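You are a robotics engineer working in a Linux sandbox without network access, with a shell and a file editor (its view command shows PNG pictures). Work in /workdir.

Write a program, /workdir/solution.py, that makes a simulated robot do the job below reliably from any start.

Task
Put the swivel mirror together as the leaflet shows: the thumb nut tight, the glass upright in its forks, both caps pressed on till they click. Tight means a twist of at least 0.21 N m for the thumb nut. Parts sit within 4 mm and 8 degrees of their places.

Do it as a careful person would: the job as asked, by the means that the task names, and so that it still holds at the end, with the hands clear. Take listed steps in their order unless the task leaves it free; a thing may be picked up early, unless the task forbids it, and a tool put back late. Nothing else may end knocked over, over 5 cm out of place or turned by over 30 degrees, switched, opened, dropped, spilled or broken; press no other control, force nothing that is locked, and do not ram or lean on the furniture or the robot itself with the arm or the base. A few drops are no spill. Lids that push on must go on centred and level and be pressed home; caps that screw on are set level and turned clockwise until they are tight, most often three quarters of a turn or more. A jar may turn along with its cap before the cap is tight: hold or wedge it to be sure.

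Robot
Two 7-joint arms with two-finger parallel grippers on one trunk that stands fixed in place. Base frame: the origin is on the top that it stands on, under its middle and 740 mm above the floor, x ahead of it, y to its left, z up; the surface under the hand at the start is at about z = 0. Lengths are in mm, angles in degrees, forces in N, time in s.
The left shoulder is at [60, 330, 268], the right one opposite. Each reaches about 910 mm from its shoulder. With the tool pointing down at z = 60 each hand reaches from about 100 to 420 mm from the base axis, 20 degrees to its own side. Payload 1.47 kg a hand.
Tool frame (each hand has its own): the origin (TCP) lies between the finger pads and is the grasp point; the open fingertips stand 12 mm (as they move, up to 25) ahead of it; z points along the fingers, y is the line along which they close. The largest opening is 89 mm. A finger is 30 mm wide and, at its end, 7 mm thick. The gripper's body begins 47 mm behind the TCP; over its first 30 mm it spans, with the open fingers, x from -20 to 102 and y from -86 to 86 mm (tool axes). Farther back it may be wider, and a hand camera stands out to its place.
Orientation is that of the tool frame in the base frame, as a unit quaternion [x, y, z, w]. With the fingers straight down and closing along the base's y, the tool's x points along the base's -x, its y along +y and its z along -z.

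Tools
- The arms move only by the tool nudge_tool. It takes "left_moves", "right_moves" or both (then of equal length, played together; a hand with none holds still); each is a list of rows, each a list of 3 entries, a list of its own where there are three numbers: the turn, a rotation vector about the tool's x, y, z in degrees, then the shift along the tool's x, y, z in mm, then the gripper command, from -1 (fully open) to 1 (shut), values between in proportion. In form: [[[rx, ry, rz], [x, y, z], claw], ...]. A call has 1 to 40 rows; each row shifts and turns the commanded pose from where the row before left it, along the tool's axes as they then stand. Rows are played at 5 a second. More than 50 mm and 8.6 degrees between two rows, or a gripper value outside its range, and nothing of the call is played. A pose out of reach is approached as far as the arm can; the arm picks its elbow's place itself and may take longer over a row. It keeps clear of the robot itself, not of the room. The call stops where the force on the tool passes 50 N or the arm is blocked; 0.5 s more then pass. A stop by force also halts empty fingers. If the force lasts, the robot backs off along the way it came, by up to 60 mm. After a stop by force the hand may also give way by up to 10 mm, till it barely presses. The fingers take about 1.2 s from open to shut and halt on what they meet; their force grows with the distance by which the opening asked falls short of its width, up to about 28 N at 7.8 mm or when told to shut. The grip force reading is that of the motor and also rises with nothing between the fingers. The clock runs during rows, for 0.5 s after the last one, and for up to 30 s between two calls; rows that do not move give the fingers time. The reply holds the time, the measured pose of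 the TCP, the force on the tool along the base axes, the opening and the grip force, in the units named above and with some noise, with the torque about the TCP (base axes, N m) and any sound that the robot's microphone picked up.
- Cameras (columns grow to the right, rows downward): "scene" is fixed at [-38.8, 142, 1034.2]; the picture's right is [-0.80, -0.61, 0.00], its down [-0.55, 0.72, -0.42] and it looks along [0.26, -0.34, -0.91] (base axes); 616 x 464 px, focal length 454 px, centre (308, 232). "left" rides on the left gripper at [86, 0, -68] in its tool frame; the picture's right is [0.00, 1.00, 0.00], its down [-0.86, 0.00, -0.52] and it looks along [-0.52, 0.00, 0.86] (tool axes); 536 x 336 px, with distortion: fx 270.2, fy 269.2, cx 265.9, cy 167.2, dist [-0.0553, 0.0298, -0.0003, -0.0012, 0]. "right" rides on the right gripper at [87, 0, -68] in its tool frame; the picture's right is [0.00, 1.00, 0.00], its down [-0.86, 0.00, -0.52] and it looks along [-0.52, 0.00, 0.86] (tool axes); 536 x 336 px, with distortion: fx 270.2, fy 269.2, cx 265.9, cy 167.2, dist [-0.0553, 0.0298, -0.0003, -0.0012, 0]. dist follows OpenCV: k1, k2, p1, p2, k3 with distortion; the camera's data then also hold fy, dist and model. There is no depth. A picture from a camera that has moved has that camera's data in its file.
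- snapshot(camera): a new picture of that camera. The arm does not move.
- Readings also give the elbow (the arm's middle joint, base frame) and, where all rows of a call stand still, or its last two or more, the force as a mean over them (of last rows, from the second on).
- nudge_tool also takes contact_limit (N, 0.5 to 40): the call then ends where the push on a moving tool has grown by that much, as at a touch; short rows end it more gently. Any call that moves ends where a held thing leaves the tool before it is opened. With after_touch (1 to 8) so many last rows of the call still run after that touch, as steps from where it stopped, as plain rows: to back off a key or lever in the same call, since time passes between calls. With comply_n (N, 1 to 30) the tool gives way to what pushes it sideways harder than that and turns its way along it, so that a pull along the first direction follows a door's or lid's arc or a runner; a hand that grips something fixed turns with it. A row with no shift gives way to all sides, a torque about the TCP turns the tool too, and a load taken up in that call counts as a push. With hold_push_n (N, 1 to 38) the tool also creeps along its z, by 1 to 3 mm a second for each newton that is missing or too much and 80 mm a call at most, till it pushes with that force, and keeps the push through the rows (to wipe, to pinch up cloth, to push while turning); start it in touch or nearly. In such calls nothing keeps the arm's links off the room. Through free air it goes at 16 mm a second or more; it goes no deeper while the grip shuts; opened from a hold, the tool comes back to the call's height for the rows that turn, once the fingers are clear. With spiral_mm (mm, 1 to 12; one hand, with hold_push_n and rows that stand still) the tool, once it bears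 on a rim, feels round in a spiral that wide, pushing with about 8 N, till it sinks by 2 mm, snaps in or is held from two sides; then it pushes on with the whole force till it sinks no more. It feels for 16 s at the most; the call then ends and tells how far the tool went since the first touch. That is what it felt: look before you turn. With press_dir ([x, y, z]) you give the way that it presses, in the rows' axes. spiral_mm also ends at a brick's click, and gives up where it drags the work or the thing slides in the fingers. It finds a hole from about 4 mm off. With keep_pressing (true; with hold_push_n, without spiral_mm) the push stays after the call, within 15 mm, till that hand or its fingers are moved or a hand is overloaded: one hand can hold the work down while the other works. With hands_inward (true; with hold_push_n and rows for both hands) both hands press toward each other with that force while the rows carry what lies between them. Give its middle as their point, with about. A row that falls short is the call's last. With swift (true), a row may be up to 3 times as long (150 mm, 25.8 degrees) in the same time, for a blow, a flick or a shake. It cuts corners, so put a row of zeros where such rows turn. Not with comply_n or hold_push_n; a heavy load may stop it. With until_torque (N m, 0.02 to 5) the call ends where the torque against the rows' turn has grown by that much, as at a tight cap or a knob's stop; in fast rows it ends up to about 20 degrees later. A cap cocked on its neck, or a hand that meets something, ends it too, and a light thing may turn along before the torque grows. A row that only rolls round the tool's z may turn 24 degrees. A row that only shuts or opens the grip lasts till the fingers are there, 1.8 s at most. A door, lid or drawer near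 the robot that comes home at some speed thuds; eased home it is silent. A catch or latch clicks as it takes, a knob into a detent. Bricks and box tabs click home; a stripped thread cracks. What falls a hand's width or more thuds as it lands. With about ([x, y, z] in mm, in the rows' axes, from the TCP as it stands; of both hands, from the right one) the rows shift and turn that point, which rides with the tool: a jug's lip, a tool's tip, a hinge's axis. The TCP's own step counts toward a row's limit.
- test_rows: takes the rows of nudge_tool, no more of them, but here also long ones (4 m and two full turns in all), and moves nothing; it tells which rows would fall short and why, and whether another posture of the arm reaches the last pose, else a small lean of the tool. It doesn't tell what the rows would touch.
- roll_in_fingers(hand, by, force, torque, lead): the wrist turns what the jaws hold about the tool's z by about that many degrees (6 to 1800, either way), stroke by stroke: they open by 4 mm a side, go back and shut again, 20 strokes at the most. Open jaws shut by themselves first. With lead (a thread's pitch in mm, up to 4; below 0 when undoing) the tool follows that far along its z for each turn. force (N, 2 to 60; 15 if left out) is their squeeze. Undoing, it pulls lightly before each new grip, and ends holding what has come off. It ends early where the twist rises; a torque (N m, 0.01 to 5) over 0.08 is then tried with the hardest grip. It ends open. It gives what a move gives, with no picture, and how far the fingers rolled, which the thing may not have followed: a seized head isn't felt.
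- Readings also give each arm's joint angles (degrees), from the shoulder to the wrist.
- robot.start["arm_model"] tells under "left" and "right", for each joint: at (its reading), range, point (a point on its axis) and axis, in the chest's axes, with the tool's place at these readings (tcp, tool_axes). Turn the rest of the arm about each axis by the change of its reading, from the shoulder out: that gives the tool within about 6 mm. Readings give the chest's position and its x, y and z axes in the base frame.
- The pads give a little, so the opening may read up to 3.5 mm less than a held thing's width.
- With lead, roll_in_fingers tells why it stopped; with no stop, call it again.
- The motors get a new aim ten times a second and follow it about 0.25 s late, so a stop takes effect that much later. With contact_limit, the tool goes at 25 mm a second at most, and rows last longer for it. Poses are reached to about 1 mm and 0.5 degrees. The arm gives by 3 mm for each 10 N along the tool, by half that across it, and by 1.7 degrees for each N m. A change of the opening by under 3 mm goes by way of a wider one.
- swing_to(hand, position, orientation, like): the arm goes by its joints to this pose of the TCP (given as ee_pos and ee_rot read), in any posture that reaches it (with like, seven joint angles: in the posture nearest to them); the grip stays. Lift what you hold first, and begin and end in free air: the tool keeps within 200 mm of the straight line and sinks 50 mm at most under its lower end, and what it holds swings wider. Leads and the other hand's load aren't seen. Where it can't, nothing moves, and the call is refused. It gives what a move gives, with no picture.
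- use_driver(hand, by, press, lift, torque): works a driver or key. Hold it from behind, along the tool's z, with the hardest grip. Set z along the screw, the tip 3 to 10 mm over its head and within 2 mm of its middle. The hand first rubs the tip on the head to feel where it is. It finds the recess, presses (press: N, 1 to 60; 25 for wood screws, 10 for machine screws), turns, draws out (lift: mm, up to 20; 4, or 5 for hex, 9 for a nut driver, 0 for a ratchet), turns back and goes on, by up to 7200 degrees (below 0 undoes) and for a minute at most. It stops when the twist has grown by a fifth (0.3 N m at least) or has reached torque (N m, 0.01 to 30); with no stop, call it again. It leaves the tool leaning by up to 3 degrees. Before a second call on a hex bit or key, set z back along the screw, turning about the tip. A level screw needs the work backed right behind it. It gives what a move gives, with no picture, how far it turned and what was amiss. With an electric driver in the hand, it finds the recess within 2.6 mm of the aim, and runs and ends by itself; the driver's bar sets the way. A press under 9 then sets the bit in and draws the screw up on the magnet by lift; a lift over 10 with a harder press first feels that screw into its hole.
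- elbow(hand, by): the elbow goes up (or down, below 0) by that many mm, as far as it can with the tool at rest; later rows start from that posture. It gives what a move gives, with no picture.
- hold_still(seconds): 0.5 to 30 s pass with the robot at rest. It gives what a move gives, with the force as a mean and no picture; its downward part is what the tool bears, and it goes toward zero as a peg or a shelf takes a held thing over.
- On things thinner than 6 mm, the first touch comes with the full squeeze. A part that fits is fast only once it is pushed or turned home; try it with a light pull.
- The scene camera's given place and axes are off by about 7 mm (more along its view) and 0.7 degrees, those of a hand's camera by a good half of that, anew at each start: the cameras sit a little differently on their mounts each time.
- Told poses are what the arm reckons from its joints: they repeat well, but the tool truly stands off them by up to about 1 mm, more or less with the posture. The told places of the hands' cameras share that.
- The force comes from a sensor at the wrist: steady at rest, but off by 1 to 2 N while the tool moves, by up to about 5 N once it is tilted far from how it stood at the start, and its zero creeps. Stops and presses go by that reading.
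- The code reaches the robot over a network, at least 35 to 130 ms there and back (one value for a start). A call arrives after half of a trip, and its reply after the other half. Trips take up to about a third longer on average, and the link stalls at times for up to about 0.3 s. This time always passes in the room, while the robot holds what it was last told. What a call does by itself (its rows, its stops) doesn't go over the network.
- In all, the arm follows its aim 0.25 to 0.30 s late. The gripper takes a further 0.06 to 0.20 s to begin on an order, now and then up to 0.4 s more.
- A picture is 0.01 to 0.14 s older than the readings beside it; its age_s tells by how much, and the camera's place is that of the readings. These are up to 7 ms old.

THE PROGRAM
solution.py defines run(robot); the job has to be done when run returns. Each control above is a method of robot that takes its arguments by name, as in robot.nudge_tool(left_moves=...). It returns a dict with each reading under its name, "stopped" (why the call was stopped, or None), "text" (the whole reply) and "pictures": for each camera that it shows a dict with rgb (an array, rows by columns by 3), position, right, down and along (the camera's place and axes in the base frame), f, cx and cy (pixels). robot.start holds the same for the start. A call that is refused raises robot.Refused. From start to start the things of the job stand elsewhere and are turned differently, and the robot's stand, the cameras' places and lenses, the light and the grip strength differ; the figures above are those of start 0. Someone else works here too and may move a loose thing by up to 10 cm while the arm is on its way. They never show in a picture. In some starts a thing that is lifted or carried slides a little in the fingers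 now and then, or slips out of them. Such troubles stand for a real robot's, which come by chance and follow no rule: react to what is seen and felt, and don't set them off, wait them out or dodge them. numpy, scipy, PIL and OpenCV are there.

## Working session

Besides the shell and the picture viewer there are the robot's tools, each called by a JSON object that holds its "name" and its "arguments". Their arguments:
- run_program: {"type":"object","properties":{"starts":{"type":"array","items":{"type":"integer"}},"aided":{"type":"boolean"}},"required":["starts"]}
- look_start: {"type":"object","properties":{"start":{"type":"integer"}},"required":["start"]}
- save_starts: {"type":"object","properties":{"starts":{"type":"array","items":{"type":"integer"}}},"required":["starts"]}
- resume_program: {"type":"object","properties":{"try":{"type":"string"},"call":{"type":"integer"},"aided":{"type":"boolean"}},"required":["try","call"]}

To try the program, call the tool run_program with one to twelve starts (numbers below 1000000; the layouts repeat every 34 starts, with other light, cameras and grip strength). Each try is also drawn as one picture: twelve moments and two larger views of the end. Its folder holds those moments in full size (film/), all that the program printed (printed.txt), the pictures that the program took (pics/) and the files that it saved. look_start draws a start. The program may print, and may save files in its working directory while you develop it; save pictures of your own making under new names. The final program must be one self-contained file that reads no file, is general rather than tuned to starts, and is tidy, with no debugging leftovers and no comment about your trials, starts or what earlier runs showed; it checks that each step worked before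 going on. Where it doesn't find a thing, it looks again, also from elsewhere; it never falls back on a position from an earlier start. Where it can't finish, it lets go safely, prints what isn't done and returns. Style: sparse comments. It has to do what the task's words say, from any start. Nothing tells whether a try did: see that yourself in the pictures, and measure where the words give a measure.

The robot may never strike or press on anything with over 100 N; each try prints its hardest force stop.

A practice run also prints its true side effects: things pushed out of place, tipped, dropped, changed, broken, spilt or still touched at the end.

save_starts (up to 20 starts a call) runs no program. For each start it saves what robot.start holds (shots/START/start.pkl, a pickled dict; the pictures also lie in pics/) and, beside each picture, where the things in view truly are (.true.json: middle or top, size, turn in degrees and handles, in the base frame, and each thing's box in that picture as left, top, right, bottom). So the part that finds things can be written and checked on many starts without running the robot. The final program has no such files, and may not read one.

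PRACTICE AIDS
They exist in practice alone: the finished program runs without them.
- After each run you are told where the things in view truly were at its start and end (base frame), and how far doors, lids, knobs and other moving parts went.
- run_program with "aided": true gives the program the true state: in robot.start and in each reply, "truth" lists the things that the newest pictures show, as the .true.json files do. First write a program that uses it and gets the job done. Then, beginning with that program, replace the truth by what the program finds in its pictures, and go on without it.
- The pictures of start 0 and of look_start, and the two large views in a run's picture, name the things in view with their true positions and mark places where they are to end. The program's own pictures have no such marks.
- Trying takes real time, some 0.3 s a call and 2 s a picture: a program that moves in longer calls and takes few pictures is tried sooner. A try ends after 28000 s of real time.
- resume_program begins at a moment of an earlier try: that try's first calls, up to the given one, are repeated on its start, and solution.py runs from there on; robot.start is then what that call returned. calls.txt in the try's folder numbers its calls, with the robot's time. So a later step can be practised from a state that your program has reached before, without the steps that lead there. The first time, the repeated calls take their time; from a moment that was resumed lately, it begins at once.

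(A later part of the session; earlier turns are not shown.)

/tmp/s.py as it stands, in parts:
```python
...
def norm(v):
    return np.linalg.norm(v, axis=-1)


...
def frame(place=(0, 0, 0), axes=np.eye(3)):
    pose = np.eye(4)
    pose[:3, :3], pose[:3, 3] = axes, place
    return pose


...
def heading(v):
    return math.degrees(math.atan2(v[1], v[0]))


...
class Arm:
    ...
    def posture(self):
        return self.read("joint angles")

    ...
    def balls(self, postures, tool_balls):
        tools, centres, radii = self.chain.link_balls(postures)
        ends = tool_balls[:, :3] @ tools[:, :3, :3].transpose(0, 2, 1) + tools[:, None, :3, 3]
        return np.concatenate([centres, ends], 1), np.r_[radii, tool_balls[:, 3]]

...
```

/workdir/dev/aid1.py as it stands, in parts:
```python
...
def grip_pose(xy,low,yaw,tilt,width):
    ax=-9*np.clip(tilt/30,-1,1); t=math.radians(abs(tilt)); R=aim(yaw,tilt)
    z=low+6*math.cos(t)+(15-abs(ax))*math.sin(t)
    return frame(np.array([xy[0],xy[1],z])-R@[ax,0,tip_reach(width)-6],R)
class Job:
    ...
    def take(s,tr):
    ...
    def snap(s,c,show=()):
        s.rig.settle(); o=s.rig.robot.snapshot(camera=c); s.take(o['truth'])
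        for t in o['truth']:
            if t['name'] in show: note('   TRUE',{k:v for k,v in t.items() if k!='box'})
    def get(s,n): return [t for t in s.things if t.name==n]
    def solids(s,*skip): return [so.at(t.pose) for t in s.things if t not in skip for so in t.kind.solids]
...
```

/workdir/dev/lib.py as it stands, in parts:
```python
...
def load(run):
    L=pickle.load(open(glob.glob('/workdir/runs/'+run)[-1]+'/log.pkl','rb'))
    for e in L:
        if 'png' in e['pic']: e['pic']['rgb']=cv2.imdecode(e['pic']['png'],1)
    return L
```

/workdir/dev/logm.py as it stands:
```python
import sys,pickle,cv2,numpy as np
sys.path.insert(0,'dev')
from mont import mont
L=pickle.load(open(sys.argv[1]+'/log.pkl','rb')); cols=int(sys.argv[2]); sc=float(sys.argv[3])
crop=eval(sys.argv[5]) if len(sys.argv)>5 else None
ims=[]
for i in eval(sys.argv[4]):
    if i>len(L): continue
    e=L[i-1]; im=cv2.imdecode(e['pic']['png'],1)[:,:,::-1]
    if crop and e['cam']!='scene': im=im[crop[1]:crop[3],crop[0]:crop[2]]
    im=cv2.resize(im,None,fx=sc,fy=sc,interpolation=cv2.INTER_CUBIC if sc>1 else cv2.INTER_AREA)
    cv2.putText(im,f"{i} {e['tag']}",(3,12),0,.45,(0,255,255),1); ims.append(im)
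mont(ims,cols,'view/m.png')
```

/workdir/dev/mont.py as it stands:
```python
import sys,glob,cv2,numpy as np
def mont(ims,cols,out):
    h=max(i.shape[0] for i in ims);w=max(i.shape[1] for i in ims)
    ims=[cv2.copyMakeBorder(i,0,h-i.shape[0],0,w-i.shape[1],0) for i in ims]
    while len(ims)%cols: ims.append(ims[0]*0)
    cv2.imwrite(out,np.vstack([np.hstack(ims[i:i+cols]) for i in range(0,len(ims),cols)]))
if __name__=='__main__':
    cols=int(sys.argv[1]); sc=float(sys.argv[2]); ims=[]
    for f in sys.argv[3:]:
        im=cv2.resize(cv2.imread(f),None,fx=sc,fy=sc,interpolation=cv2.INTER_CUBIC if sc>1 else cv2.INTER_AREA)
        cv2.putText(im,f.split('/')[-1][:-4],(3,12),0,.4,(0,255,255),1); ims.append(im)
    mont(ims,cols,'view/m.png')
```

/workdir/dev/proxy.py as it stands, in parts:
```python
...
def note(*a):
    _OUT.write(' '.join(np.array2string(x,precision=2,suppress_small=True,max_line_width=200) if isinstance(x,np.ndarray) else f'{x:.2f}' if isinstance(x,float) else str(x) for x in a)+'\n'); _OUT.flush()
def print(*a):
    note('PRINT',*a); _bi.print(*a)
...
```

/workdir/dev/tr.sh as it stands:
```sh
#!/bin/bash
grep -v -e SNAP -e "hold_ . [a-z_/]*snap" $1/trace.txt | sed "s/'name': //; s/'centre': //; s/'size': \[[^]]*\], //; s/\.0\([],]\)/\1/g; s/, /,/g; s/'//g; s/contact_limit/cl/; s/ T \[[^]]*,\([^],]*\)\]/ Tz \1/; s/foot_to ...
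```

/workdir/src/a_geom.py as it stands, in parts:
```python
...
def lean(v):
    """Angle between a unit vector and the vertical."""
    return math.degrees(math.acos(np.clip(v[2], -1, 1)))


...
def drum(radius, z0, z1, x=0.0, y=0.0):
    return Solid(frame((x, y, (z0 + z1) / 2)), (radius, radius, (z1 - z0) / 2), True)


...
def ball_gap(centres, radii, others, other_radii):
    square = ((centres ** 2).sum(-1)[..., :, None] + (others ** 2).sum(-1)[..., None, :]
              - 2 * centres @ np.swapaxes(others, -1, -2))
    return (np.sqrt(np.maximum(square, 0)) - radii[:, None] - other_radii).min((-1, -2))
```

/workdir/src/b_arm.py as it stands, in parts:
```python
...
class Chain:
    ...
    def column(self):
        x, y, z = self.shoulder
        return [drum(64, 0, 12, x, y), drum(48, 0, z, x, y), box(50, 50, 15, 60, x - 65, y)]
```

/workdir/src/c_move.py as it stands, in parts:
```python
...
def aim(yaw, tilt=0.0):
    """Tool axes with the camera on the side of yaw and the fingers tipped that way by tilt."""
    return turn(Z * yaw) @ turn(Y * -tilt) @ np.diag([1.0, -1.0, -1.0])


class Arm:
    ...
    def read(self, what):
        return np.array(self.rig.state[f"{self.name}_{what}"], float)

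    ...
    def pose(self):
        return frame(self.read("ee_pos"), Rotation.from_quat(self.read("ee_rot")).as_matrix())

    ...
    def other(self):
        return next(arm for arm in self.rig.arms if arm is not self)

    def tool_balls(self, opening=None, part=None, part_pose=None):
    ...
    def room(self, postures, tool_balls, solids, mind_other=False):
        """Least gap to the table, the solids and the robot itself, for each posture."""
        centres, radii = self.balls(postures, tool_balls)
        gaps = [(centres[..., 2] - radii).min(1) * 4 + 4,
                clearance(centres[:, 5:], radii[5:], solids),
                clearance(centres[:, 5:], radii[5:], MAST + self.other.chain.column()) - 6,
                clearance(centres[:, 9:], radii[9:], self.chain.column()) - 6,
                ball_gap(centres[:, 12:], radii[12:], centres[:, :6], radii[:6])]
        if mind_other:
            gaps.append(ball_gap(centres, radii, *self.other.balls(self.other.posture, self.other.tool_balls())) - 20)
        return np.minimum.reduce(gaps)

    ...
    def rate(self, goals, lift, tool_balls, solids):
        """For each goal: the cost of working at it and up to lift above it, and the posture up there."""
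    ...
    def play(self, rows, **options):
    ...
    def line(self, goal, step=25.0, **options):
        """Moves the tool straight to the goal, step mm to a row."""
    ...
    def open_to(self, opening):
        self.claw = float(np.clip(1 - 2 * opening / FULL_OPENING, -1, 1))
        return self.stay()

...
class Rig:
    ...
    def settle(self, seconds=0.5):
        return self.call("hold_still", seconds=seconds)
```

{"name": "resume_program", "arguments": {"try": "008_start23", "call": 176, "aided": true}}

```text
start 23: the program ran to its end; ended at 304 s after 52 calls; force stops 0; side effects: none; picture: runs/011_start23/film.png
truly, at the start (base frame, mm): mirror foot middle [407.0, -80.0, 62.0], turned -173.0 degrees; trinket dish middle [181.0, 17.0, 9.0], turned -86.0 degrees; stem sleeve middle [153.0, -81.0, 30.0], turned 98.0 degrees; cross bar middle [387.0, -234.0, 8.0], turned -176.0 degrees; fork post middle [216.0, -214.0, 61.0], turned -119.0 degrees; fork post middle [185.0, -270.0, 61.0], turned -119.0 degrees; round mirror middle [399.0, -389.0, 64.0], turned -95.0 degrees; thumb nut middle [400.0, 196.0, 8.0], turned 155.0 degrees; post cap middle [506.0, -310.0, 11.0], turned 129.0 degrees; post cap middle [342.0, -599.0, 11.0], turned -24.0 degrees; mirror holder middle [399.0, -389.0, 15.0], turned -95.0 degrees; leaflet middle [669.0, -29.0, 133.0], turned -85.0 degrees; clipboard middle [630.0, -630.0, 9.0], turned -96.0 degrees; post holder middle [200.0, -242.0, 9.0], turned -119.0 degrees
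truly, at the end (base frame, mm): mirror foot middle [409.0, -79.0, 62.0], turned -177.0 degrees; trinket dish middle [410.0, -78.0, 27.0], turned 149.0 degrees; stem sleeve middle [409.0, -79.0, 66.0], turned 23.0 degrees; cross bar middle [409.0, -79.0, 104.0], turned -155.0 degrees; fork post middle [342.0, -110.0, 154.0], turned 25.0 degrees; fork post middle [185.0, -270.0, 61.0], turned -119.0 degrees; round mirror middle [399.0, -389.0, 64.0], turned -95.0 degrees; thumb nut middle [409.0, -79.0, 119.0], turned 134.0 degrees; post cap middle [506.0, -310.0, 11.0], turned 129.0 degrees; post cap middle [342.0, -599.0, 11.0], turned -24.0 degrees; post holder middle [200.0, -242.0, 9.0], turned -119.0 degrees; mirror holder middle [399.0, -389.0, 15.0], turned -95.0 degrees; leaflet middle [669.0, -29.0, 133.0], turned -85.0 degrees
CRASH     p=j.fetch(a,th,bar.pose@frame((74*sg,0,1)),66,16,0,[0,180],[0,180],75,40,on=j.get('post holder')); z=onto(p,97,112,6)
  File "solution.py", line 506, in fetch
    a.open_to(width+22); s.travel(a,q,[q2]); s.snap(a.name,[th.name])
                         ~~~~~~~~^^^^^^^^^^
  File "solution.py", line 485, in travel
    def travel(s,a,q,then=()): a.travel(q,s.solids(a.load),then)
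                               ~~~~~~~~^^^^^^^^^^^^^^^^^^^^^^^^^
  File "solution.py", line 428, in travel
    raise Trouble(f"the {self.name} arm has no clear way")
<run_path>.Trouble: the left arm has no clear way
```

```bash
cd /workdir && dev/tr.sh runs/011_start23 250 | sed -n '/== fetch/,$p' | grep -v "mirror foot" | head -44; python3 dev/logm.py runs/011_start23 3 1 "[4,5,6,7,8,9]" "(90,0,446,336)"
```

```text
== fetch fork post 2.21
#9 256/14 nudge l fetch/open_to/stay  [300.5,400.6,369.6] F [-0.2,0,-0.5] Tz 0.01 op 38.40 0.00 
#10 259/17 swing l follow_route/swing/swing dq 1 q [28,-11,1,115,0,76,-31] [430.7,127.6,315.4] F [-0.2,-0.3,-0.8] Tz 0 op 38.40 0.00 
#11 260/19 swing l follow_route/swing/swing dq 1 q [73,21,1,99,0,60,-45] [216.1,-213.6,167.8] F [0,0,-0.2] Tz 0 op 38.40 0.00 
   TRUE {fork post,[216,-214,61],yaw: -119,tilt: 0,z: [3,118]}
   TRUE {fork post,[185,-270,61],yaw: -119,tilt: 0,z: [3,118]}
#14 264/24 nudge l fetch/line  [216,-214.5,105.1] F [-0.3,0.2,-0.6] Tz 0 op 38.40 0.00 
#15 265/26 hold_ l fetch  [216.1,-214.5,104.9] F [-0.2,0,-0.6] Tz 0 op 38.40 0.10 
#16 266/27 nudge l fetch/line {cl: 5} [215.8,-214.1,92.9] F [-0.4,-0.1,-0.4] Tz 0.01 op 38.40 0.00 
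   TRUE {fork post,[216,-214,61],yaw: -119,tilt: 0,z: [3,118]}
   TRUE {fork post,[185,-270,61],yaw: -119,tilt: 0,z: [3,118]}
#19 268/32 nudge l fetch/open_to/stay  [215.8,-214.1,93.4] F [0,-0.1,-0.6] Tz 0 op 16.10 28.00 
#20 270/35 nudge l fetch/rise/line  [216.5,-213.8,169.1] F [0.1,-0.2,-0.9] Tz 0 op 16.10 27.70 
   TRUE {fork post,[216,-214,136],yaw: -119,tilt: 0,z: [79,194]}
   TRUE {fork post,[185,-270,61],yaw: -119,tilt: 0,z: [3,118]}
#23 272/41 swing l travel/follow_route/swing dq 0 q [71,20,3,96,-1,64,-44] [216.8,-214.5,200.9] F [-0.2,-0.1,-0.9] Tz 0.01 op 16.10 28.30 
#24 275/49 swing l travel/follow_route/swing dq 3 q [60,10,-3,105,1,65,81] [342.8,-109.1,227.1] F [-0.3,-0.1,-1.2] Tz -0.01 op 16.10 28.40 
#25 276/51 swing l travel/follow_route/swing dq 3 q [60,10,-3,104,1,65,81] [342.7,-109.4,227] F [-0.2,-0.1,-1.1] Tz 0 op 16.10 27.60 
   TRUE {fork post,[341,-111,194],yaw: 23,tilt: 0,z: [137,252]}
   TRUE {fork post,[185,-270,61],yaw: -119,tilt: 0,z: [3,118]}
#28 278/56 nudge l onto/line  [342.8,-109.6,206.4] F [-0.1,-0.1,-0.8] Tz 0.01 op 16.10 27.90 
   TRUE {fork post,[341,-111,174],yaw: 23,tilt: 0,z: [116,231]}
   TRUE {fork post,[185,-270,61],yaw: -119,tilt: 0,z: [3,118]}
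#31 280/61 nudge l onto/rise/line {cl: 4} [342.4,-109.5,202.1] F [-0.2,0.2,0.1] Tz 0 op 16.10 27.70 STOP row 4 (left hand): touch
bottom at 112.18
   TRUE {fork post,[341,-111,169],yaw: 23,tilt: 0,z: [112,227]}
   TRUE {fork post,[185,-270,61],yaw: -119,tilt: 0,z: [3,118]}
#34 289/84 nudge l onto/stay {hold_push_n: 4,spiral_mm: 2.5,press_dir: ..} [340.7,-108.7,187.3] F [0.7,-0.2,0.4] Tz 0.01 op 16.10 27.60 STOP row 3 (left hand): it sank and bears again,or is held from two sides the left tool went since the first touch
bottom at 97.38
   TRUE {fork post,[340,-110,155],yaw: 24,tilt: 2,z: [97,212]}
   TRUE {fork post,[185,-270,61],yaw: -119,tilt: 0,z: [3,118]}
#37 292/94 nudge l stay {hold_push_n: 4} [341,-109,187.3] F [-0.3,1.7,3.6] Tz 0.01 op 16.10 27.90 
bottom 97.38
   TRUE {fork post,[340,-110,155],yaw: 24,tilt: 2,z: [97,212]}
   TRUE {fork post,[185,-270,61],yaw: -119,tilt: 0,z: [3,118]}
#40 294/102 nudge l stay {hold_push_n: 8} [341,-109.2,187.1] F [-0.6,2,7.5] Tz 0.01 op 16.10 27.70 
bottom 97.18
   TRUE {fork post,[340,-110,154],yaw: 24,tilt: 2,z: [97,212]}
   TRUE {fork post,[185,-270,61],yaw: -119,tilt: 0,z: [3,118]}
#43 297/111 nudge l stay {hold_push_n: 12} [341.3,-109.5,186.9] F [-1.5,3.7,12.2] Tz 0.03 op 16.10 27.40 
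bottom 96.98
   TRUE {fork post,[340,-111,154],yaw: 24,tilt: 2,z: [97,212]}
   TRUE {fork post,[185,-270,61],yaw: -119,tilt: 0,z: [3,118]}
   TRUE {fork post,[340,-111,154],yaw: 24,tilt: 2,z: [97,212]}
```

View /workdir/view/m.png

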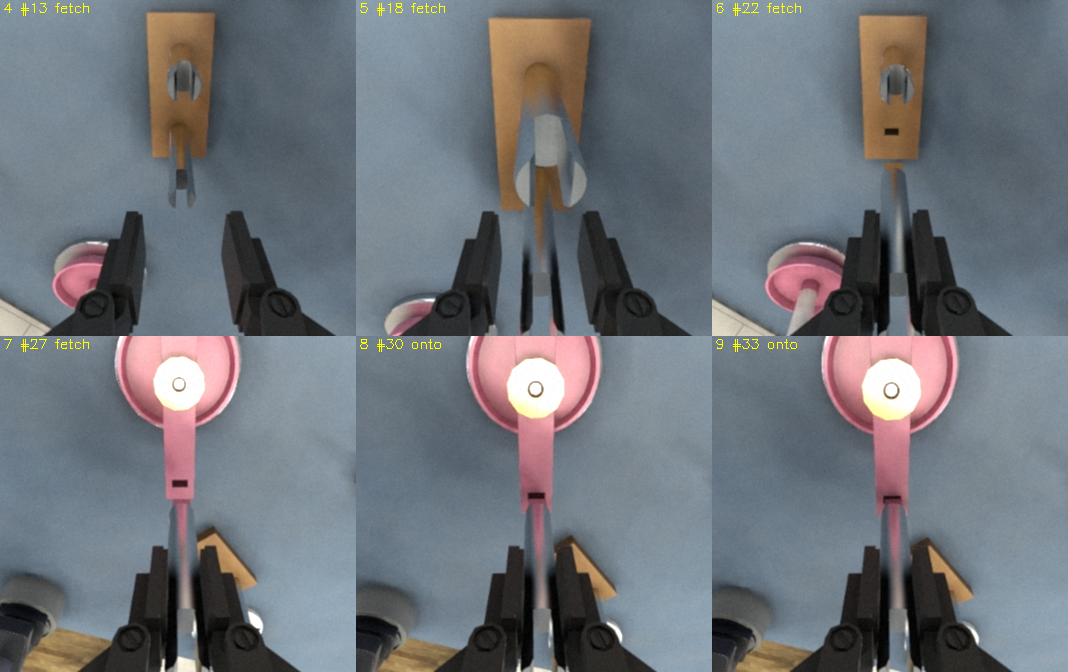

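```bash
cd /workdir && dev/tr.sh runs/011_start23 250 | sed -n '/#4[6-9]/,$p' | head -16;  cat src/a_geom.py src/b_arm.py src/c_move.py dev/aid1.py > /tmp/s.py; python3 - <<'E'
import pickle,json,glob,time
exec(open('/tmp/s.py').read())
np.set_printoptions(precision=1,suppress=True,linewidth=200)
class R: pass
r=R(); r.start=pickle.load(open('runs/011_start23/start.pkl','rb'))
j=Job(r); LG=pickle.load(open('runs/011_start23/log.pkl','rb'))
for e in LG: j.take(e['truth'])
j.rig.state=LG[-1]['read']
a=j.rig.arms[0]
th=[t for t in j.get('fork post') if t.pose[1,3]<-260][0]
c=th.pose[:3,3]; y0=heading(th.pose[:3,0])
G=np.array([grip_pose(c,c[2]+66,y0+y,0,16) for y in (0,180)])
co,q=a.rate(G,75,a.tool_balls(38),j.solids(th,*j.get('post holder'))); print(co,q)
q=q[np.argmin(co)]
print(a.posture,a.other.posture,a.other.pose[:3,3],a.room(np.array([a.posture,q]),a.tool_balls(),j.solids(),True),a.room(np.array([a.posture,q]),a.tool_balls(),j.solids(),False))
print([(t.name,t.pose[:3,3]) for t in j.things if 'post' in t.name])
E
```

```text
#48 301/123 nudge l drop/open_to/stay  [341.2,-109.5,187] F [0.2,0.2,-0.4] Tz 0.01 op 27.60 0.00 
#49 302/125 nudge l drop/rise/line  [340.2,-108.7,254.5] F [0.1,-0.1,-0.5] Tz 0 op 27.60 0.00 
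   TRUE {mirror foot,[409,-79,62],yaw: -177,tilt: 0,z: [0,124]}
   TRUE {trinket dish,[410,-78,27],yaw: 149,tilt: 0,z: [18,36]}
   TRUE {stem sleeve,[409,-79,66],yaw: 23,tilt: 0,z: [36,96]}
   TRUE {cross bar,[409,-79,104],yaw: -155,tilt: 0,z: [96,112]}
   TRUE {fork post,[342,-110,154],yaw: 25,tilt: 0,z: [97,212]}
   TRUE {fork post,[185,-270,61],yaw: -119,tilt: 0,z: [3,118]}
   TRUE {thumb nut,[409,-79,119],yaw: 134,tilt: 0,z: [112,127]}
== fetch fork post 2.91
#52 304/129 nudge l fetch/open_to/stay  [340.3,-108.9,254.3] F [-0.1,-0.1,-0.4] Tz 0 op 37.60 0.00 
Traceback (most recent call last):
  File "solution.py",line 582,in run
    try: _run(_Proxy(robot))
         ~~~~^^^^^^^^^^^^^^^
  File "solution.py",line 533,in run
[inf inf] [[0. 0. 0. 0. 0. 0. 0.]
 [0. 0. 0. 0. 0. 0. 0.]]
[ 59.4   8.9  -1.9 101.8  -0.2  69.4  81.9] [  4.8 -25.8   0.2 118.4   0.1  87.5   4.9] [ 399.9 -300.2  370. ] [ 65.6 205.6] [114.1 205.6]
[('fork post', array([ 216., -214.,   79.])), ('fork post', array([ 185., -270.,    3.])), ('post cap', array([ 506., -310.,    0.])), ('post cap', array([ 342., -599.,    0.])), ('post holder', array([ 200., -242.,    0.]))]
```

```bash
cd /workdir && python3 - <<'E'
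import pickle,json,glob,time
exec(open('/tmp/s.py').read())
np.set_printoptions(precision=1,suppress=True,linewidth=200)
class R: pass
r=R(); r.start=pickle.load(open('runs/011_start23/start.pkl','rb'))
j=Job(r); LG=pickle.load(open('runs/011_start23/log.pkl','rb'))
for e in LG: j.take(e['truth'])
j.get('fork post')[0].pose=frame((342,-110,97))
j.rig.state=LG[-1]['read']
a=j.rig.arms[0]
th=[t for t in j.get('fork post') if t.pose[1,3]<-260][0]
c=th.pose[:3,3]; y0=heading(th.pose[:3,0])
G=np.array([grip_pose(c,c[2]+66,y0+y,0,16) for y in (0,180)])
co,q=a.rate(G,75,a.tool_balls(38),j.solids(th,*j.get('post holder'))); print(co,q)
q=q[np.argmin(co)]
print(a.room(np.array([a.posture,q]),a.tool_balls(),j.solids(),True),a.room(np.array([a.posture,q]),a.tool_balls(),j.solids(),False))
c,r=a.balls(q,a.tool_balls()); o=a.other
for j1 in range(-120,121,30):
  p=o.posture.copy(); p[0]=j1
  c2,r2=o.balls(p,o.tool_balls()); D=norm(c[0][:,None]-c2[0][None])-r[:,None]-r2; print(j1,D.min(),np.unravel_index(D.argmin(),D.shape))
E
```

```text
[5.6 1.8] [[ 78.2  30.7   0.   85.    0.   64.3 -40.7]
 [ 78.2  30.7   0.   84.9   0.   64.4 139.3]]
[19.  -2.8] [19.  19.3]
-120 -25.62782403988048 (np.int64(17), np.int64(3))
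-90 -47.30014854724042 (np.int64(60), np.int64(1))
-60 -38.62698401408976 (np.int64(60), np.int64(1))
-30 -18.427992290058114 (np.int64(36), np.int64(1))
0 13.736280684944873 (np.int64(34), np.int64(1))
30 17.220406249220645 (np.int64(60), np.int64(0))
60 -16.425965037911375 (np.int64(12), np.int64(60))
90 -26.588840635367376 (np.int64(10), np.int64(56))
120 17.220406249220687 (np.int64(60), np.int64(0))
```

```bash
cd /workdir && python3 - <<'E'
s=open('src/c_move.py').read()
s=s.replace("""            gaps.append(ball_gap(centres, radii, *self.other.balls(self.other.posture, self.other.tool_balls())) - 20)
""","""            others, other_radii = self.other.balls(self.other.posture, self.other.tool_balls())
            gaps.append(ball_gap(centres, radii, others[:, 1:], other_radii[1:]) - 12)
""")
open('src/c_move.py','w').write(s)
s=open('src/b_arm.py').read()
s=s.replace("drum(48, 0, z, x, y), box","drum(48, 0, z, x, y), drum(60, z - 50, z + 56, x, y),\n                box")
open('src/b_arm.py','w').write(s)
E
cat src/a_geom.py src/b_arm.py src/c_move.py dev/aid1.py dev/aid3.py dev/proxy.py > solution.py
```

```text
(no output)
```

{"name": "resume_program", "arguments": {"try": "008_start23", "call": 176, "aided": true}}

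```text
start 23: the program ran to its end; ended at 529 s after 240 calls; force stops 0; side effects: none; picture: runs/012_start23/film.png
truly, at the start (base frame, mm): mirror foot middle [407.0, -80.0, 62.0], turned -173.0 degrees; trinket dish middle [181.0, 17.0, 9.0], turned -86.0 degrees; stem sleeve middle [153.0, -81.0, 30.0], turned 98.0 degrees; cross bar middle [387.0, -234.0, 8.0], turned -176.0 degrees; fork post middle [216.0, -214.0, 61.0], turned -119.0 degrees; fork post middle [185.0, -270.0, 61.0], turned -119.0 degrees; round mirror middle [399.0, -389.0, 64.0], turned -95.0 degrees; thumb nut middle [400.0, 196.0, 8.0], turned 155.0 degrees; post cap middle [506.0, -310.0, 11.0], turned 129.0 degrees; post cap middle [342.0, -599.0, 11.0], turned -24.0 degrees; mirror holder middle [399.0, -389.0, 15.0], turned -95.0 degrees; leaflet middle [669.0, -29.0, 133.0], turned -85.0 degrees; clipboard middle [630.0, -630.0, 9.0], turned -96.0 degrees; post holder middle [200.0, -242.0, 9.0], turned -119.0 degrees
truly, at the end (base frame, mm): mirror foot middle [410.0, -79.0, 62.0], turned -177.0 degrees; trinket dish middle [410.0, -78.0, 27.0], turned 149.0 degrees; stem sleeve middle [410.0, -79.0, 66.0], turned 23.0 degrees; cross bar middle [410.0, -78.0, 104.0], turned -156.0 degrees; fork post middle [342.0, -109.0, 155.0], turned 24.0 degrees; fork post middle [478.0, -48.0, 154.0], turned -156.0 degrees; round mirror middle [411.0, -78.0, 194.0], turned 24.0 degrees; thumb nut middle [410.0, -79.0, 119.0], turned 134.0 degrees; post cap middle [342.0, -109.0, 214.0], turned 160.0 degrees; post cap middle [483.0, -58.0, 210.0], turned 42.0 degrees; leaflet middle [669.0, -29.0, 133.0], turned -85.0 degrees; post holder middle [200.0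, -241.0, 9.0], turned -119.0 degrees; mirror holder middle [398.0, -389.0, 15.0], turned -95.0 degrees
```

```bash
cd /workdir && dev/tr.sh runs/012_start23 330 | sed -n '/== fetch round/,$p' | grep -v -e "swing" -e "fetch/" -e "dish" -e sleeve -e "nut" -e "post cap,.\(342,-599\|506,-310\)" -e "mirror foot.*tilt: 0" | sed 's/it sank and bears again,or is held from two sides/SANK/; s/hold_push_n/hp/; s/the right tool went since the first touch//' | cut -c1-210 | head -100
```

```text
== fetch round mirror 2.16
   TRUE {round mirror,[399,-389,64],yaw: -95,tilt: 1,z: [3,125]}
#102 356/287 hold_ r fetch  [399,-389.3,130.9] F [0,0.2,0.2] Tz 0 op 35.50 0.00 
   TRUE {round mirror,[399,-389,64],yaw: -95,tilt: 1,z: [3,125]}
   TRUE {round mirror,[399,-389,124],yaw: -95,tilt: 1,z: [63,185]}
   TRUE {round mirror,[411,-79,236],yaw: 24,tilt: 1,z: [176,297]}
#113 366/311 nudge r onto/line  [409.5,-78.9,275.1] F [0.1,0.2,-1.6] Tz 0 op 13.90 27.80 
   TRUE {round mirror,[410,-79,220],yaw: 24,tilt: 1,z: [159,281]}
#116 370/322 nudge r onto/rise/line {cl: 4} [409.3,-78.9,249.1] F [0,0.1,-0.9] Tz -0.01 op 13.90 27.80 STOP row 11 (right hand): touch
bottom at 133.22
   TRUE {round mirror,[409,-79,195],yaw: 24,tilt: 0,z: [134,255]}
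   TRUE {round mirror,[409,-79,195],yaw: 24,tilt: 0,z: [134,255]}
#121 374/333 nudge r drop/open_to/stay  [409.3,-78.9,249.2] F [0,0.1,0.2] Tz 0 op 26.40 0.00 
#122 375/334 nudge r drop/rise/line  [409,-79.3,298.9] F [0.2,0.5,0.1] Tz -0.01 op 26.40 0.00 
   TRUE {cross bar,[410,-79,104],yaw: -156,tilt: 0,z: [96,112]}
   TRUE {fork post,[342,-109,154],yaw: 23,tilt: 0,z: [97,212]}
   TRUE {fork post,[477,-48,154],yaw: -155,tilt: 0,z: [97,212]}
   TRUE {round mirror,[409,-79,194],yaw: 24,tilt: 0,z: [134,254]}
== fetch post cap 2.51
#131 384/349 hold_ r fetch  [506,-309.4,39.2] F [0.4,0.3,0.4] Tz 0 op 45.10 0.10 
   TRUE {post cap,[342,-109,241],yaw: 160,tilt: 0,z: [230,252]}
#144 395/375 nudge r onto/line  [342.4,-109.1,242.9] F [0.2,0.3,0.1] Tz 0 op 22.80 28.10 
   TRUE {post cap,[342,-109,227],yaw: 160,tilt: 0,z: [216,238]}
#147 398/384 nudge r onto/rise/line {cl: 4} [342.6,-108.9,230] F [0.5,0.5,1] Tz 0 op 22.80 28.10 STOP row 7 (right hand): touch heard: snap
bottom at 203.19
   TRUE {post cap,[342,-109,214],yaw: 160,tilt: 0,z: [203,225]}
   TRUE {post cap,[342,-109,214],yaw: 160,tilt: 0,z: [203,225]}
#152 402/398 nudge r stay {hp: 8} [343.6,-108.2,229.9] F [-0.7,-0.1,7] Tz 0.01 op 22.80 27.60 
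bottom 203.09
   TRUE {post cap,[343,-108,214],yaw: 160,tilt: 1,z: [203,225]}
#155 405/409 nudge r stay {hp: 12} [344.4,-107.5,229.8] F [-0.8,-0.5,11.8] Tz 0.01 op 22.80 28.30 
bottom 202.99
   TRUE {post cap,[344,-108,214],yaw: 160,tilt: 1,z: [203,225]}
#158 408/421 nudge r stay {hp: 16} [344.4,-107.2,229.6] F [-0.8,-0.5,16.1] Tz 0.01 op 22.80 28.10 
bottom 202.79
   TRUE {post cap,[344,-107,214],yaw: 160,tilt: 1,z: [203,225]}
#161 411/431 nudge r stay {hp: 20} [344.9,-107.3,224.5] F [-0.6,-0.3,15.3] Tz 0.01 op 22.80 27.90 
bottom 197.69
   TRUE {post cap,[345,-108,214],yaw: 160,tilt: 1,z: [203,225]}
#164 414/441 nudge r stay {hp: 25} [346.1,-106.5,214.8] F [-0.9,-1.4,21.3] Tz -0.05 op 22.80 27.30 
bottom 187.99
   TRUE {post cap,[345,-107,214],yaw: 160,tilt: 2,z: [202,225]}
   TRUE {post cap,[345,-107,214],yaw: 160,tilt: 2,z: [202,225]}
#169 417/455 nudge r drop/open_to/stay  [345.8,-106.7,215] F [0.1,0.4,0.3] Tz 0 op 34.80 0.10 
#170 418/458 nudge r drop/rise/line  [343,-108.8,272] F [0.2,0.4,0.4] Tz 0.01 op 34.80 0.10 
   TRUE {cross bar,[410,-79,104],yaw: -156,tilt: 0,z: [96,112]}
   TRUE {fork post,[343,-109,154],yaw: 24,tilt: 0,z: [97,212]}
   TRUE {fork post,[477,-48,155],yaw: -156,tilt: 0,z: [97,212]}
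   TRUE {round mirror,[410,-79,194],yaw: 24,tilt: 9,z: [134,254]}
   TRUE {post cap,[343,-109,214],yaw: 160,tilt: 0,z: [203,225]}
== fetch post cap 2.52
   TRUE {post cap,[343,-109,214],yaw: 160,tilt: 0,z: [203,225]}
#181 431/481 hold_ r fetch  [342.2,-598.9,39.4] F [0.3,0,0] Tz 0 op 44.90 0.10 
   TRUE {post cap,[343,-109,214],yaw: 160,tilt: 0,z: [203,225]}
   TRUE {post cap,[343,-109,214],yaw: 160,tilt: 0,z: [203,225]}
   TRUE {post cap,[343,-109,214],yaw: 160,tilt: 0,z: [203,225]}
   TRUE {post cap,[478,-49,240],yaw: 54,tilt: 0,z: [229,251]}
#195 444/510 nudge r onto/line  [478,-49.4,242.7] F [0.1,0.2,0.1] Tz 0 op 22.80 28.00 
   TRUE {post cap,[343,-109,214],yaw: 160,tilt: 0,z: [203,225]}
   TRUE {post cap,[478,-49,227],yaw: 54,tilt: 0,z: [216,238]}
#198 446/517 nudge r onto/rise/line {cl: 4} [478.4,-48.9,239.1] F [0,0.2,0.4] Tz 0 op 22.80 27.80 STOP row 4 (right hand): touch
bottom at 212.29
   TRUE {post cap,[343,-109,214],yaw: 160,tilt: 0,z: [203,225]}
   TRUE {post cap,[478,-49,223],yaw: 54,tilt: 0,z: [212,234]}
#201 464/581 nudge r onto/stay {hp: 4,spiral_mm: 2.5,press_dir: ..} [478.5,-49.3,238.9] F [0.1,0.7,3.2] Tz 0 op 22.80 27.90  : [0.5,-0.1,-0.1]
bottom at 212.09
   TRUE {post cap,[343,-108,214],yaw: 160,tilt: 0,z: [203,225]}
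   TRUE {post cap,[478,-49,223],yaw: 53,tilt: 0,z: [212,234]}
#204 467/590 nudge r onto/rise/line {cl: 4} [479.3,-49.7,238.8] F [0.2,0.3,0.9] Tz 0 op 22.80 28.00 STOP row 3 (right hand): touch
bottom at 211.99
   TRUE {post cap,[342,-109,214],yaw: 160,tilt: 0,z: [203,225]}
   TRUE {post cap,[478,-50,223],yaw: 54,tilt: 1,z: [212,234]}
#207 485/652 nudge r onto/stay {hp: 4,spiral_mm: 2.5,press_dir: ..} [480.2,-49.5,238.7] F [-0.1,-0.1,4] Tz 0 op 22.80 27.80  : [1.1,0.2,0]
bottom at 211.89
   TRUE {post cap,[343,-108,214],yaw: 160,tilt: 1,z: [203,225]}
   TRUE {post cap,[480,-50,223],yaw: 53,tilt: 1,z: [212,234]}
#210 487/662 nudge r onto/rise/line {cl: 4} [480.7,-49.9,238.6] F [-0.4,-0.2,1.4] Tz 0 op 22.80 28.00 STOP row 3 (right hand): touch
bottom at 211.79
   TRUE {post cap,[343,-108,214],yaw: 160,tilt: 0,z: [203,225]}
   TRUE {post cap,[481,-50,223],yaw: 54,tilt: 1,z: [212,234]}
#213 506/730 nudge r onto/stay {hp: 4,spiral_mm: 2.5,press_dir: ..} [481.9,-49.2,238.6] F [-0.1,0.2,5] Tz 0.01 op 22.80 27.80  : [1.3,-0.3,-0.1]
bottom at 211.79
   TRUE {post cap,[343,-108,214],yaw: 160,tilt: 1,z: [203,225]}
   TRUE {post cap,[482,-49,223],yaw: 53,tilt: 1,z: [211,234]}
   TRUE {post cap,[343,-108,214],yaw: 160,tilt: 0,z: [203,225]}
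   TRUE {post cap,[482,-49,223],yaw: 53,tilt: 1,z: [211,234]}
#218 509/745 nudge r stay {hp: 8} [482,-49.2,238.4] F [-0.2,-0.1,7.8] Tz 0 op 22.80 27.90 
bottom 211.59
   TRUE {post cap,[343,-108,214],yaw: 160,tilt: 0,z: [203,225]}
   TRUE {post cap,[482,-49,222],yaw: 54,tilt: 1,z: [211,234]}
#221 512/756 nudge r stay {hp: 12} [482.8,-48.9,238.1] F [-0.5,0.1,11.7] Tz 0 op 22.80 27.80 
bottom 211.29
   TRUE {post cap,[344,-108,214],yaw: 160,tilt: 1,z: [203,226]}
   TRUE {post cap,[483,-49,222],yaw: 54,tilt: 1,z: [211,234]}
#224 515/766 nudge r stay {hp: 16} [483.6,-47.9,237.4] F [-0.3,-0.1,16.4] Tz 0 op 22.80 27.80 
bottom 210.59
   TRUE {post cap,[345,-107,215],yaw: 160,tilt: 1,z: [203,226]}
   TRUE {post cap,[484,-48,222],yaw: 54,tilt: 3,z: [210,233]}
#227 518/779 nudge r stay {hp: 20} [484,-47.5,235.7] F [-0.5,0.2,19.2] Tz -0.01 op 22.80 28.20 
bottom 208.90
```

View /workdir/runs/012_start23/film.png

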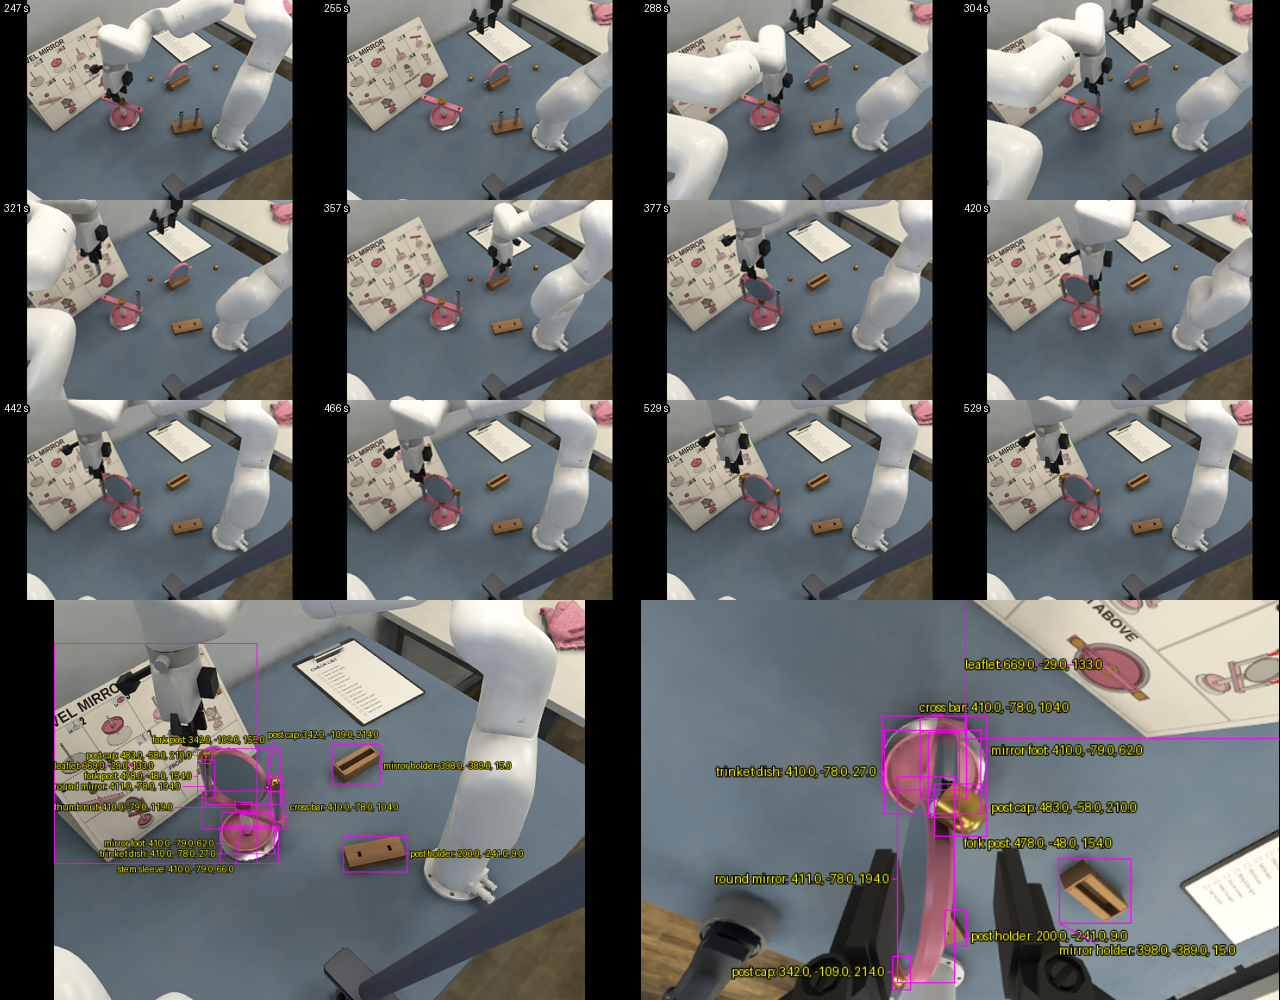

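```bash
cd /workdir
cat > dev/aid4.py <<'E'
def run(robot):
    j=Job(robot); rig=j.rig; L,a=rig.arms; a.claw=1.0
    S=['thumb nut','cross bar','mirror foot']
    j.snap(a.name,S); nut=j.get('thumb nut')[0]; z=a.pose[2,3]
    for i in range(12):
        n=int((165-a.chain.sense*a.posture[6])/15)
        opt={'comply_n':1.5} if i in(1,2,3) else {}
        p0=a.pose
        o=a.play([(Z*15,Z*15*1.25/360)]*n,until_torque=.12,**opt); note('lean',lean(-a.pose[:3,2])); j.snap(a.name,S)
        if o['stopped'] and nut.pose[2,3]<112.5: break
        z-=((heading(p0[:3,0])-heading(a.pose[:3,0]))%360)*1.25/360
        xy=a.pose[:2,3]
        a.open_to(42); n=int((165+a.chain.sense*a.posture[6])/23.5); a.play([(Z*-23.5,Z*0)]*max(n,1)); a.line(frame((*xy,z),aim(heading(a.pose[:3,0])))); a.open_to(0)
    for k in range(2):
        a.open_to(42); a.play([(Z*-23.5,Z*0)]*min(4,int((165+a.chain.sense*a.posture[6])/23.5)+1)); a.open_to(0)
        for i in range(9):
            o=a.play([(Z*4,Z*0)]*2); o2=rig.settle(); note('Tz',o2['right_wrist_torque'],heading(a.pose[:3,0])); j.snap(a.name,S)
E
cat src/a_geom.py src/b_arm.py src/c_move.py dev/aid1.py dev/aid4.py dev/proxy.py > solution.py
```

```text
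(no output)
```

{"name": "resume_program", "arguments": {"try": "008_start23", "call": 115, "aided": true}}

```text
start 23: the program ran to its end; ended at 292 s after 132 calls; force stops 0; side effects: model nut is still touched; picture: runs/013_start23/film.png
truly, at the start (base frame, mm): mirror foot middle [407.0, -80.0, 62.0], turned -173.0 degrees; trinket dish middle [181.0, 17.0, 9.0], turned -86.0 degrees; stem sleeve middle [153.0, -81.0, 30.0], turned 98.0 degrees; cross bar middle [387.0, -234.0, 8.0], turned -176.0 degrees; fork post middle [216.0, -214.0, 61.0], turned -119.0 degrees; fork post middle [185.0, -270.0, 61.0], turned -119.0 degrees; round mirror middle [399.0, -389.0, 64.0], turned -95.0 degrees; thumb nut middle [400.0, 196.0, 8.0], turned 155.0 degrees; post cap middle [506.0, -310.0, 11.0], turned 129.0 degrees; post cap middle [342.0, -599.0, 11.0], turned -24.0 degrees; mirror holder middle [399.0, -389.0, 15.0], turned -95.0 degrees; leaflet middle [669.0, -29.0, 133.0], turned -85.0 degrees; clipboard middle [630.0, -630.0, 9.0], turned -96.0 degrees; post holder middle [200.0, -242.0, 9.0], turned -119.0 degrees
truly, at the end (base frame, mm): mirror foot middle [412.0, -82.0, 62.0], turned 67.0 degrees; trinket dish middle [412.0, -83.0, 27.0], turned 36.0 degrees; stem sleeve middle [411.0, -82.0, 66.0], turned -68.0 degrees; cross bar middle [412.0, -82.0, 104.0], turned 169.0 degrees; fork post middle [216.0, -214.0, 61.0], turned -119.0 degrees; fork post middle [185.0, -270.0, 61.0], turned -119.0 degrees; round mirror middle [399.0, -389.0, 64.0], turned -95.0 degrees; thumb nut middle [412.0, -82.0, 119.0], turned -5.0 degrees; post cap middle [506.0, -310.0, 11.0], turned 129.0 degrees; post cap middle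 [342.0, -599.0, 11.0], turned -24.0 degrees; leaflet middle [669.0, -29.0, 133.0], turned -85.0 degrees; post holder middle [200.0, -242.0, 9.0], turned -119.0 degrees; mirror holder middle [399.0, -389.0, 15.0], turned -95.0 degrees
```

```bash
cd /workdir && dev/tr.sh runs/013_start23 330 | grep -v -e "line" -e hold_ | sed 's/   TRUE {\(.\)[a-z ]*,\([^]]*\]\),yaw: \([-0-9]*\),tilt: \([0-9]*\),z: \[\([0-9]*\).*/@\1\2 y\3 z\5/; s/nudge r//; s/open_to.stay//; s/until_torque/ut/' | awk '/^@/{printf " %s",$0;next}/^(Tz|lean)/{printf " %s",$0;next}{printf "\n%s",$0}' | grep -v "op 4[12]" | cut -c1-260
```

```text
 @m[407,-80,62] y-173 z0 @c[406,-80,104] y-70 z96 @t[407,-80,127] y143 z119
#3 141/285   {ut: 0.12} [405.9,-80.6,146] F [-3.3,-1.5,1.2] Tz 0.03 op 27.60 28.20  lean 0.11 @m[407,-80,62] y-173 z0 @c[406,-79,104] y-70 z96 @t[407,-80,126] y-7 z119
#9 149/301    [406.2,-80.1,145.6] F [-0.1,2.6,0.1] Tz 0.02 op 29.20 27.40 
#10 153/320   {ut: 0.12,comply_n: 1.5} [405.8,-80.3,144.2] F [-0.6,0.4,0.3] Tz 0.03 op 27.60 28.00  lean 0.26 @m[407,-80,62] y-173 z0 @c[406,-79,104] y-70 z96 @t[407,-80,125] y28 z118
#16 161/335    [405.7,-80.4,144.7] F [0.1,-0.6,0.2] Tz 0 op 29.50 28.00 
#17 166/356   {ut: 0.12,comply_n: 1.5} [407.1,-79.6,143.8] F [2.8,-1.2,0.2] Tz 0.01 op 27.60 27.70  lean 0.11 @m[407,-80,62] y-174 z0 @c[407,-80,104] y-71 z96 @t[407,-80,124] y87 z117
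#23 174/373    [406.3,-80.8,143.5] F [0.2,-2.7,0.9] Tz 0.02 op 29.20 28.10 
#24 179/394   {ut: 0.12,comply_n: 1.5} [405.9,-81.5,142.5] F [-2.3,1.3,0.6] Tz 0.04 op 27.60 27.80  lean 0.11 @m[407,-80,62] y-174 z0 @c[407,-80,104] y-71 z96 @t[407,-80,123] y124 z116
#30 186/411    [407.3,-80.7,143] F [0.1,2.7,0.1] Tz 0.02 op 29.20 27.70 
#31 191/429   {ut: 0.12} [408.7,-81.7,142.2] F [3.3,1.1,1] Tz 0.03 op 27.60 28.20  lean 0.11 @m[409,-83,62] y-176 z0 @c[409,-82,104] y-74 z96 @t[409,-83,122] y174 z115
#37 199/444    [409.5,-82.7,140.5] F [-0.1,-1.2,-0.3] Tz 0.03 op 28.80 28.10 
#38 204/463   {ut: 0.12} [410.9,-82.6,139.2] F [3.4,0.4,0.2] Tz 0.03 op 27.60 28.20  lean 0.26 @m[411,-83,62] y178 z0 @c[411,-82,104] y-79 z96 @t[411,-83,121] y-150 z114
#44 211/483    [412.2,-82.6,138.3] F [0.1,2.1,0.2] Tz 0.03 op 29.20 27.80 
#45 216/504   {ut: 0.12} [411,-82.3,137.1] F [-2.8,1.3,0.4] Tz 0.02 op 27.60 28.20  lean 0.00 @m[412,-82,62] y178 z0 @c[411,-82,104] y-79 z96 @t[412,-82,120] y-99 z112
#51 223/519    [411.4,-82.5,139.9] F [0.2,-1.1,0.2] Tz 0.01 op 29.20 28.00 
#52 226/530   {ut: 0.12} [411.1,-82.5,139.4] F [0,0,0.2] Tz -0.05 op 27.60 27.70 STOP row 10 (right hand): the torque grew by the amount asked lean 0.00 @m[412,-82,62] y178 z0 @c[411,-82,104] y-79 z96 @t[412,-82,119] y129 z112
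#57 231/542    [411,-82.7,139.3] F [-0.3,-0.6,0.1] Tz -0.13 op 28.30 28.20 
#58 232/546    [411,-82.7,139.3] F [-0.2,-0.5,0.1] Tz 0.15 op 27.60 28.00  Tz [0.07,-0.01,0.04] 147.95 @m[412,-82,62] y178 z0 @c[411,-82,104] y-79 z96 @t[412,-82,119] y125 z112
#62 235/558    [411,-82.7,139.2] F [-0.1,0.1,0.2] Tz 0.24 op 27.60 27.80  Tz [0.01,0,0.1] 140.01 @m[412,-82,62] y178 z0 @c[411,-82,104] y-79 z96 @t[412,-82,119] y117 z112
#66 238/569    [410.9,-82.7,139.2] F [-0.2,-0.4,0.3] Tz 0.36 op 27.60 28.00  Tz [-0.02,-0.03,0.21] 132.10 @m[412,-82,62] y176 z0 @c[411,-82,104] y-82 z96 @t[412,-82,119] y110 z112
#70 241/581    [410.6,-82.4,139.2] F [-2.8,-1.5,1.7] Tz 0.19 op 28.10 27.70  Tz [-0.03,0.03,0.14] 123.79 @m[411,-82,62] y169 z0 @c[411,-82,104] y-89 z96 @t[411,-82,119] y102 z112
#74 244/593    [411.3,-82.2,139] F [0,-0.1,0.3] Tz 0.28 op 28.10 28.10  Tz [-0.02,0,0.2] 115.99 @m[412,-82,62] y162 z0 @c[412,-82,104] y-95 z96 @t[412,-82,119] y95 z112
#78 248/603    [411.2,-82.1,139] F [-0.5,0.2,0.4] Tz 0.26 op 28.10 28.00  Tz [0,0.06,0.15] 108.14 @m[412,-82,62] y155 z0 @c[412,-81,104] y-102 z96 @t[412,-82,119] y87 z112
#82 252/616    [411.1,-83,138.9] F [0,-0.9,0] Tz 0.12 op 28.10 27.40  Tz [-0.02,0.07,0.1] 99.98 @m[412,-83,62] y148 z0 @c[412,-82,104] y-110 z96 @t[412,-83,119] y79 z112
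#86 255/625    [410.8,-82.4,138.9] F [-0.2,-0.7,-0.3] Tz 0.04 op 28.10 27.90  Tz [0.02,0.03,0.05] 91.94 @m[411,-82,62] y140 z0 @c[411,-82,104] y-118 z96 @t[411,-82,119] y71 z112
#90 258/636    [411.1,-82,139] F [0.4,-0.5,-0.1] Tz 0 op 28.10 27.50  Tz [-0.01,0.04,0.02] 83.84 @m[412,-82,62] y132 z0 @c[412,-81,104] y-126 z96 @t[412,-82,119] y63 z112
#96 264/651    [410.4,-82.1,139.6] F [-0.3,2.7,0.3] Tz -0.13 op 28.10 28.00 
#97 265/654    [411.2,-83.1,139.4] F [0,-1.5,0.8] Tz 0.28 op 27.60 27.70  Tz [-0.06,-0.02,0.15] 170.24 @m[412,-83,62] y127 z0 @c[412,-83,104] y-130 z96 @t[412,-83,119] y58 z112
#101 268/666    [410.3,-82,139.2] F [-2.9,-1.6,1.8] Tz 0.15 op 28.10 28.20  Tz [0.02,0.03,0.11] 161.94 @m[411,-82,62] y120 z0 @c[411,-81,104] y-138 z96 @t[411,-82,119] y51 z112
#105 272/678    [411.7,-82.8,139.2] F [0.6,-1.5,0.5] Tz 0.19 op 28.10 28.30  Tz [-0.06,-0.03,0.12] 153.99 @m[412,-83,62] y113 z0 @c[413,-82,104] y-145 z96 @t[412,-83,119] y43 z112
#109 275/689    [410.8,-82.3,139.2] F [-0.4,-0.2,0.2] Tz 0.26 op 28.10 27.50  Tz [0,0.04,0.15] 146.17 @m[411,-82,62] y105 z0 @c[412,-82,104] y-152 z96 @t[412,-82,119] y35 z112
#113 278/700    [411.3,-83,139] F [-0.8,-0.7,0.7] Tz 0.22 op 28.10 27.90  Tz [0.05,-0.04,0.19] 138.06 @m[412,-83,62] y98 z0 @c[412,-83,104] y-160 z96 @t[412,-83,119] y27 z112
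#117 281/711    [411,-83,138.9] F [-1,-0.7,1.2] Tz 0.2 op 28.10 28.20  Tz [0.01,-0.05,0.22] 129.95 @m[411,-83,62] y90 z0 @c[412,-83,104] y-167 z96 @t[411,-83,119] y19 z112
#121 284/723    [411.6,-82.5,138.8] F [-0.3,-0.6,0.6] Tz 0.18 op 28.10 27.80  Tz [-0.05,0.06,0.12] 122.20 @m[412,-82,62] y83 z0 @c[412,-82,104] y-175 z96 @t[412,-82,119] y12 z112
#125 287/734    [411.4,-82.5,138.7] F [-0.4,-0.4,0.8] Tz 0.24 op 28.10 27.70  Tz [0,0.02,0.12] 114.24 @m[412,-82,62] y75 z0 @c[412,-82,104] y177 z96 @t[412,-82,119] y4 z112
#129 290/746    [411.2,-82.5,138.8] F [0.5,1,0.2] Tz 0.11 op 28.10 27.90  Tz [0.03,0.21,0.11] 106.01 @m[412,-82,62] y67 z0 @c[412,-82,104] y169 z96 @t[412,-82,119] y-5 z112
real 753.64
```

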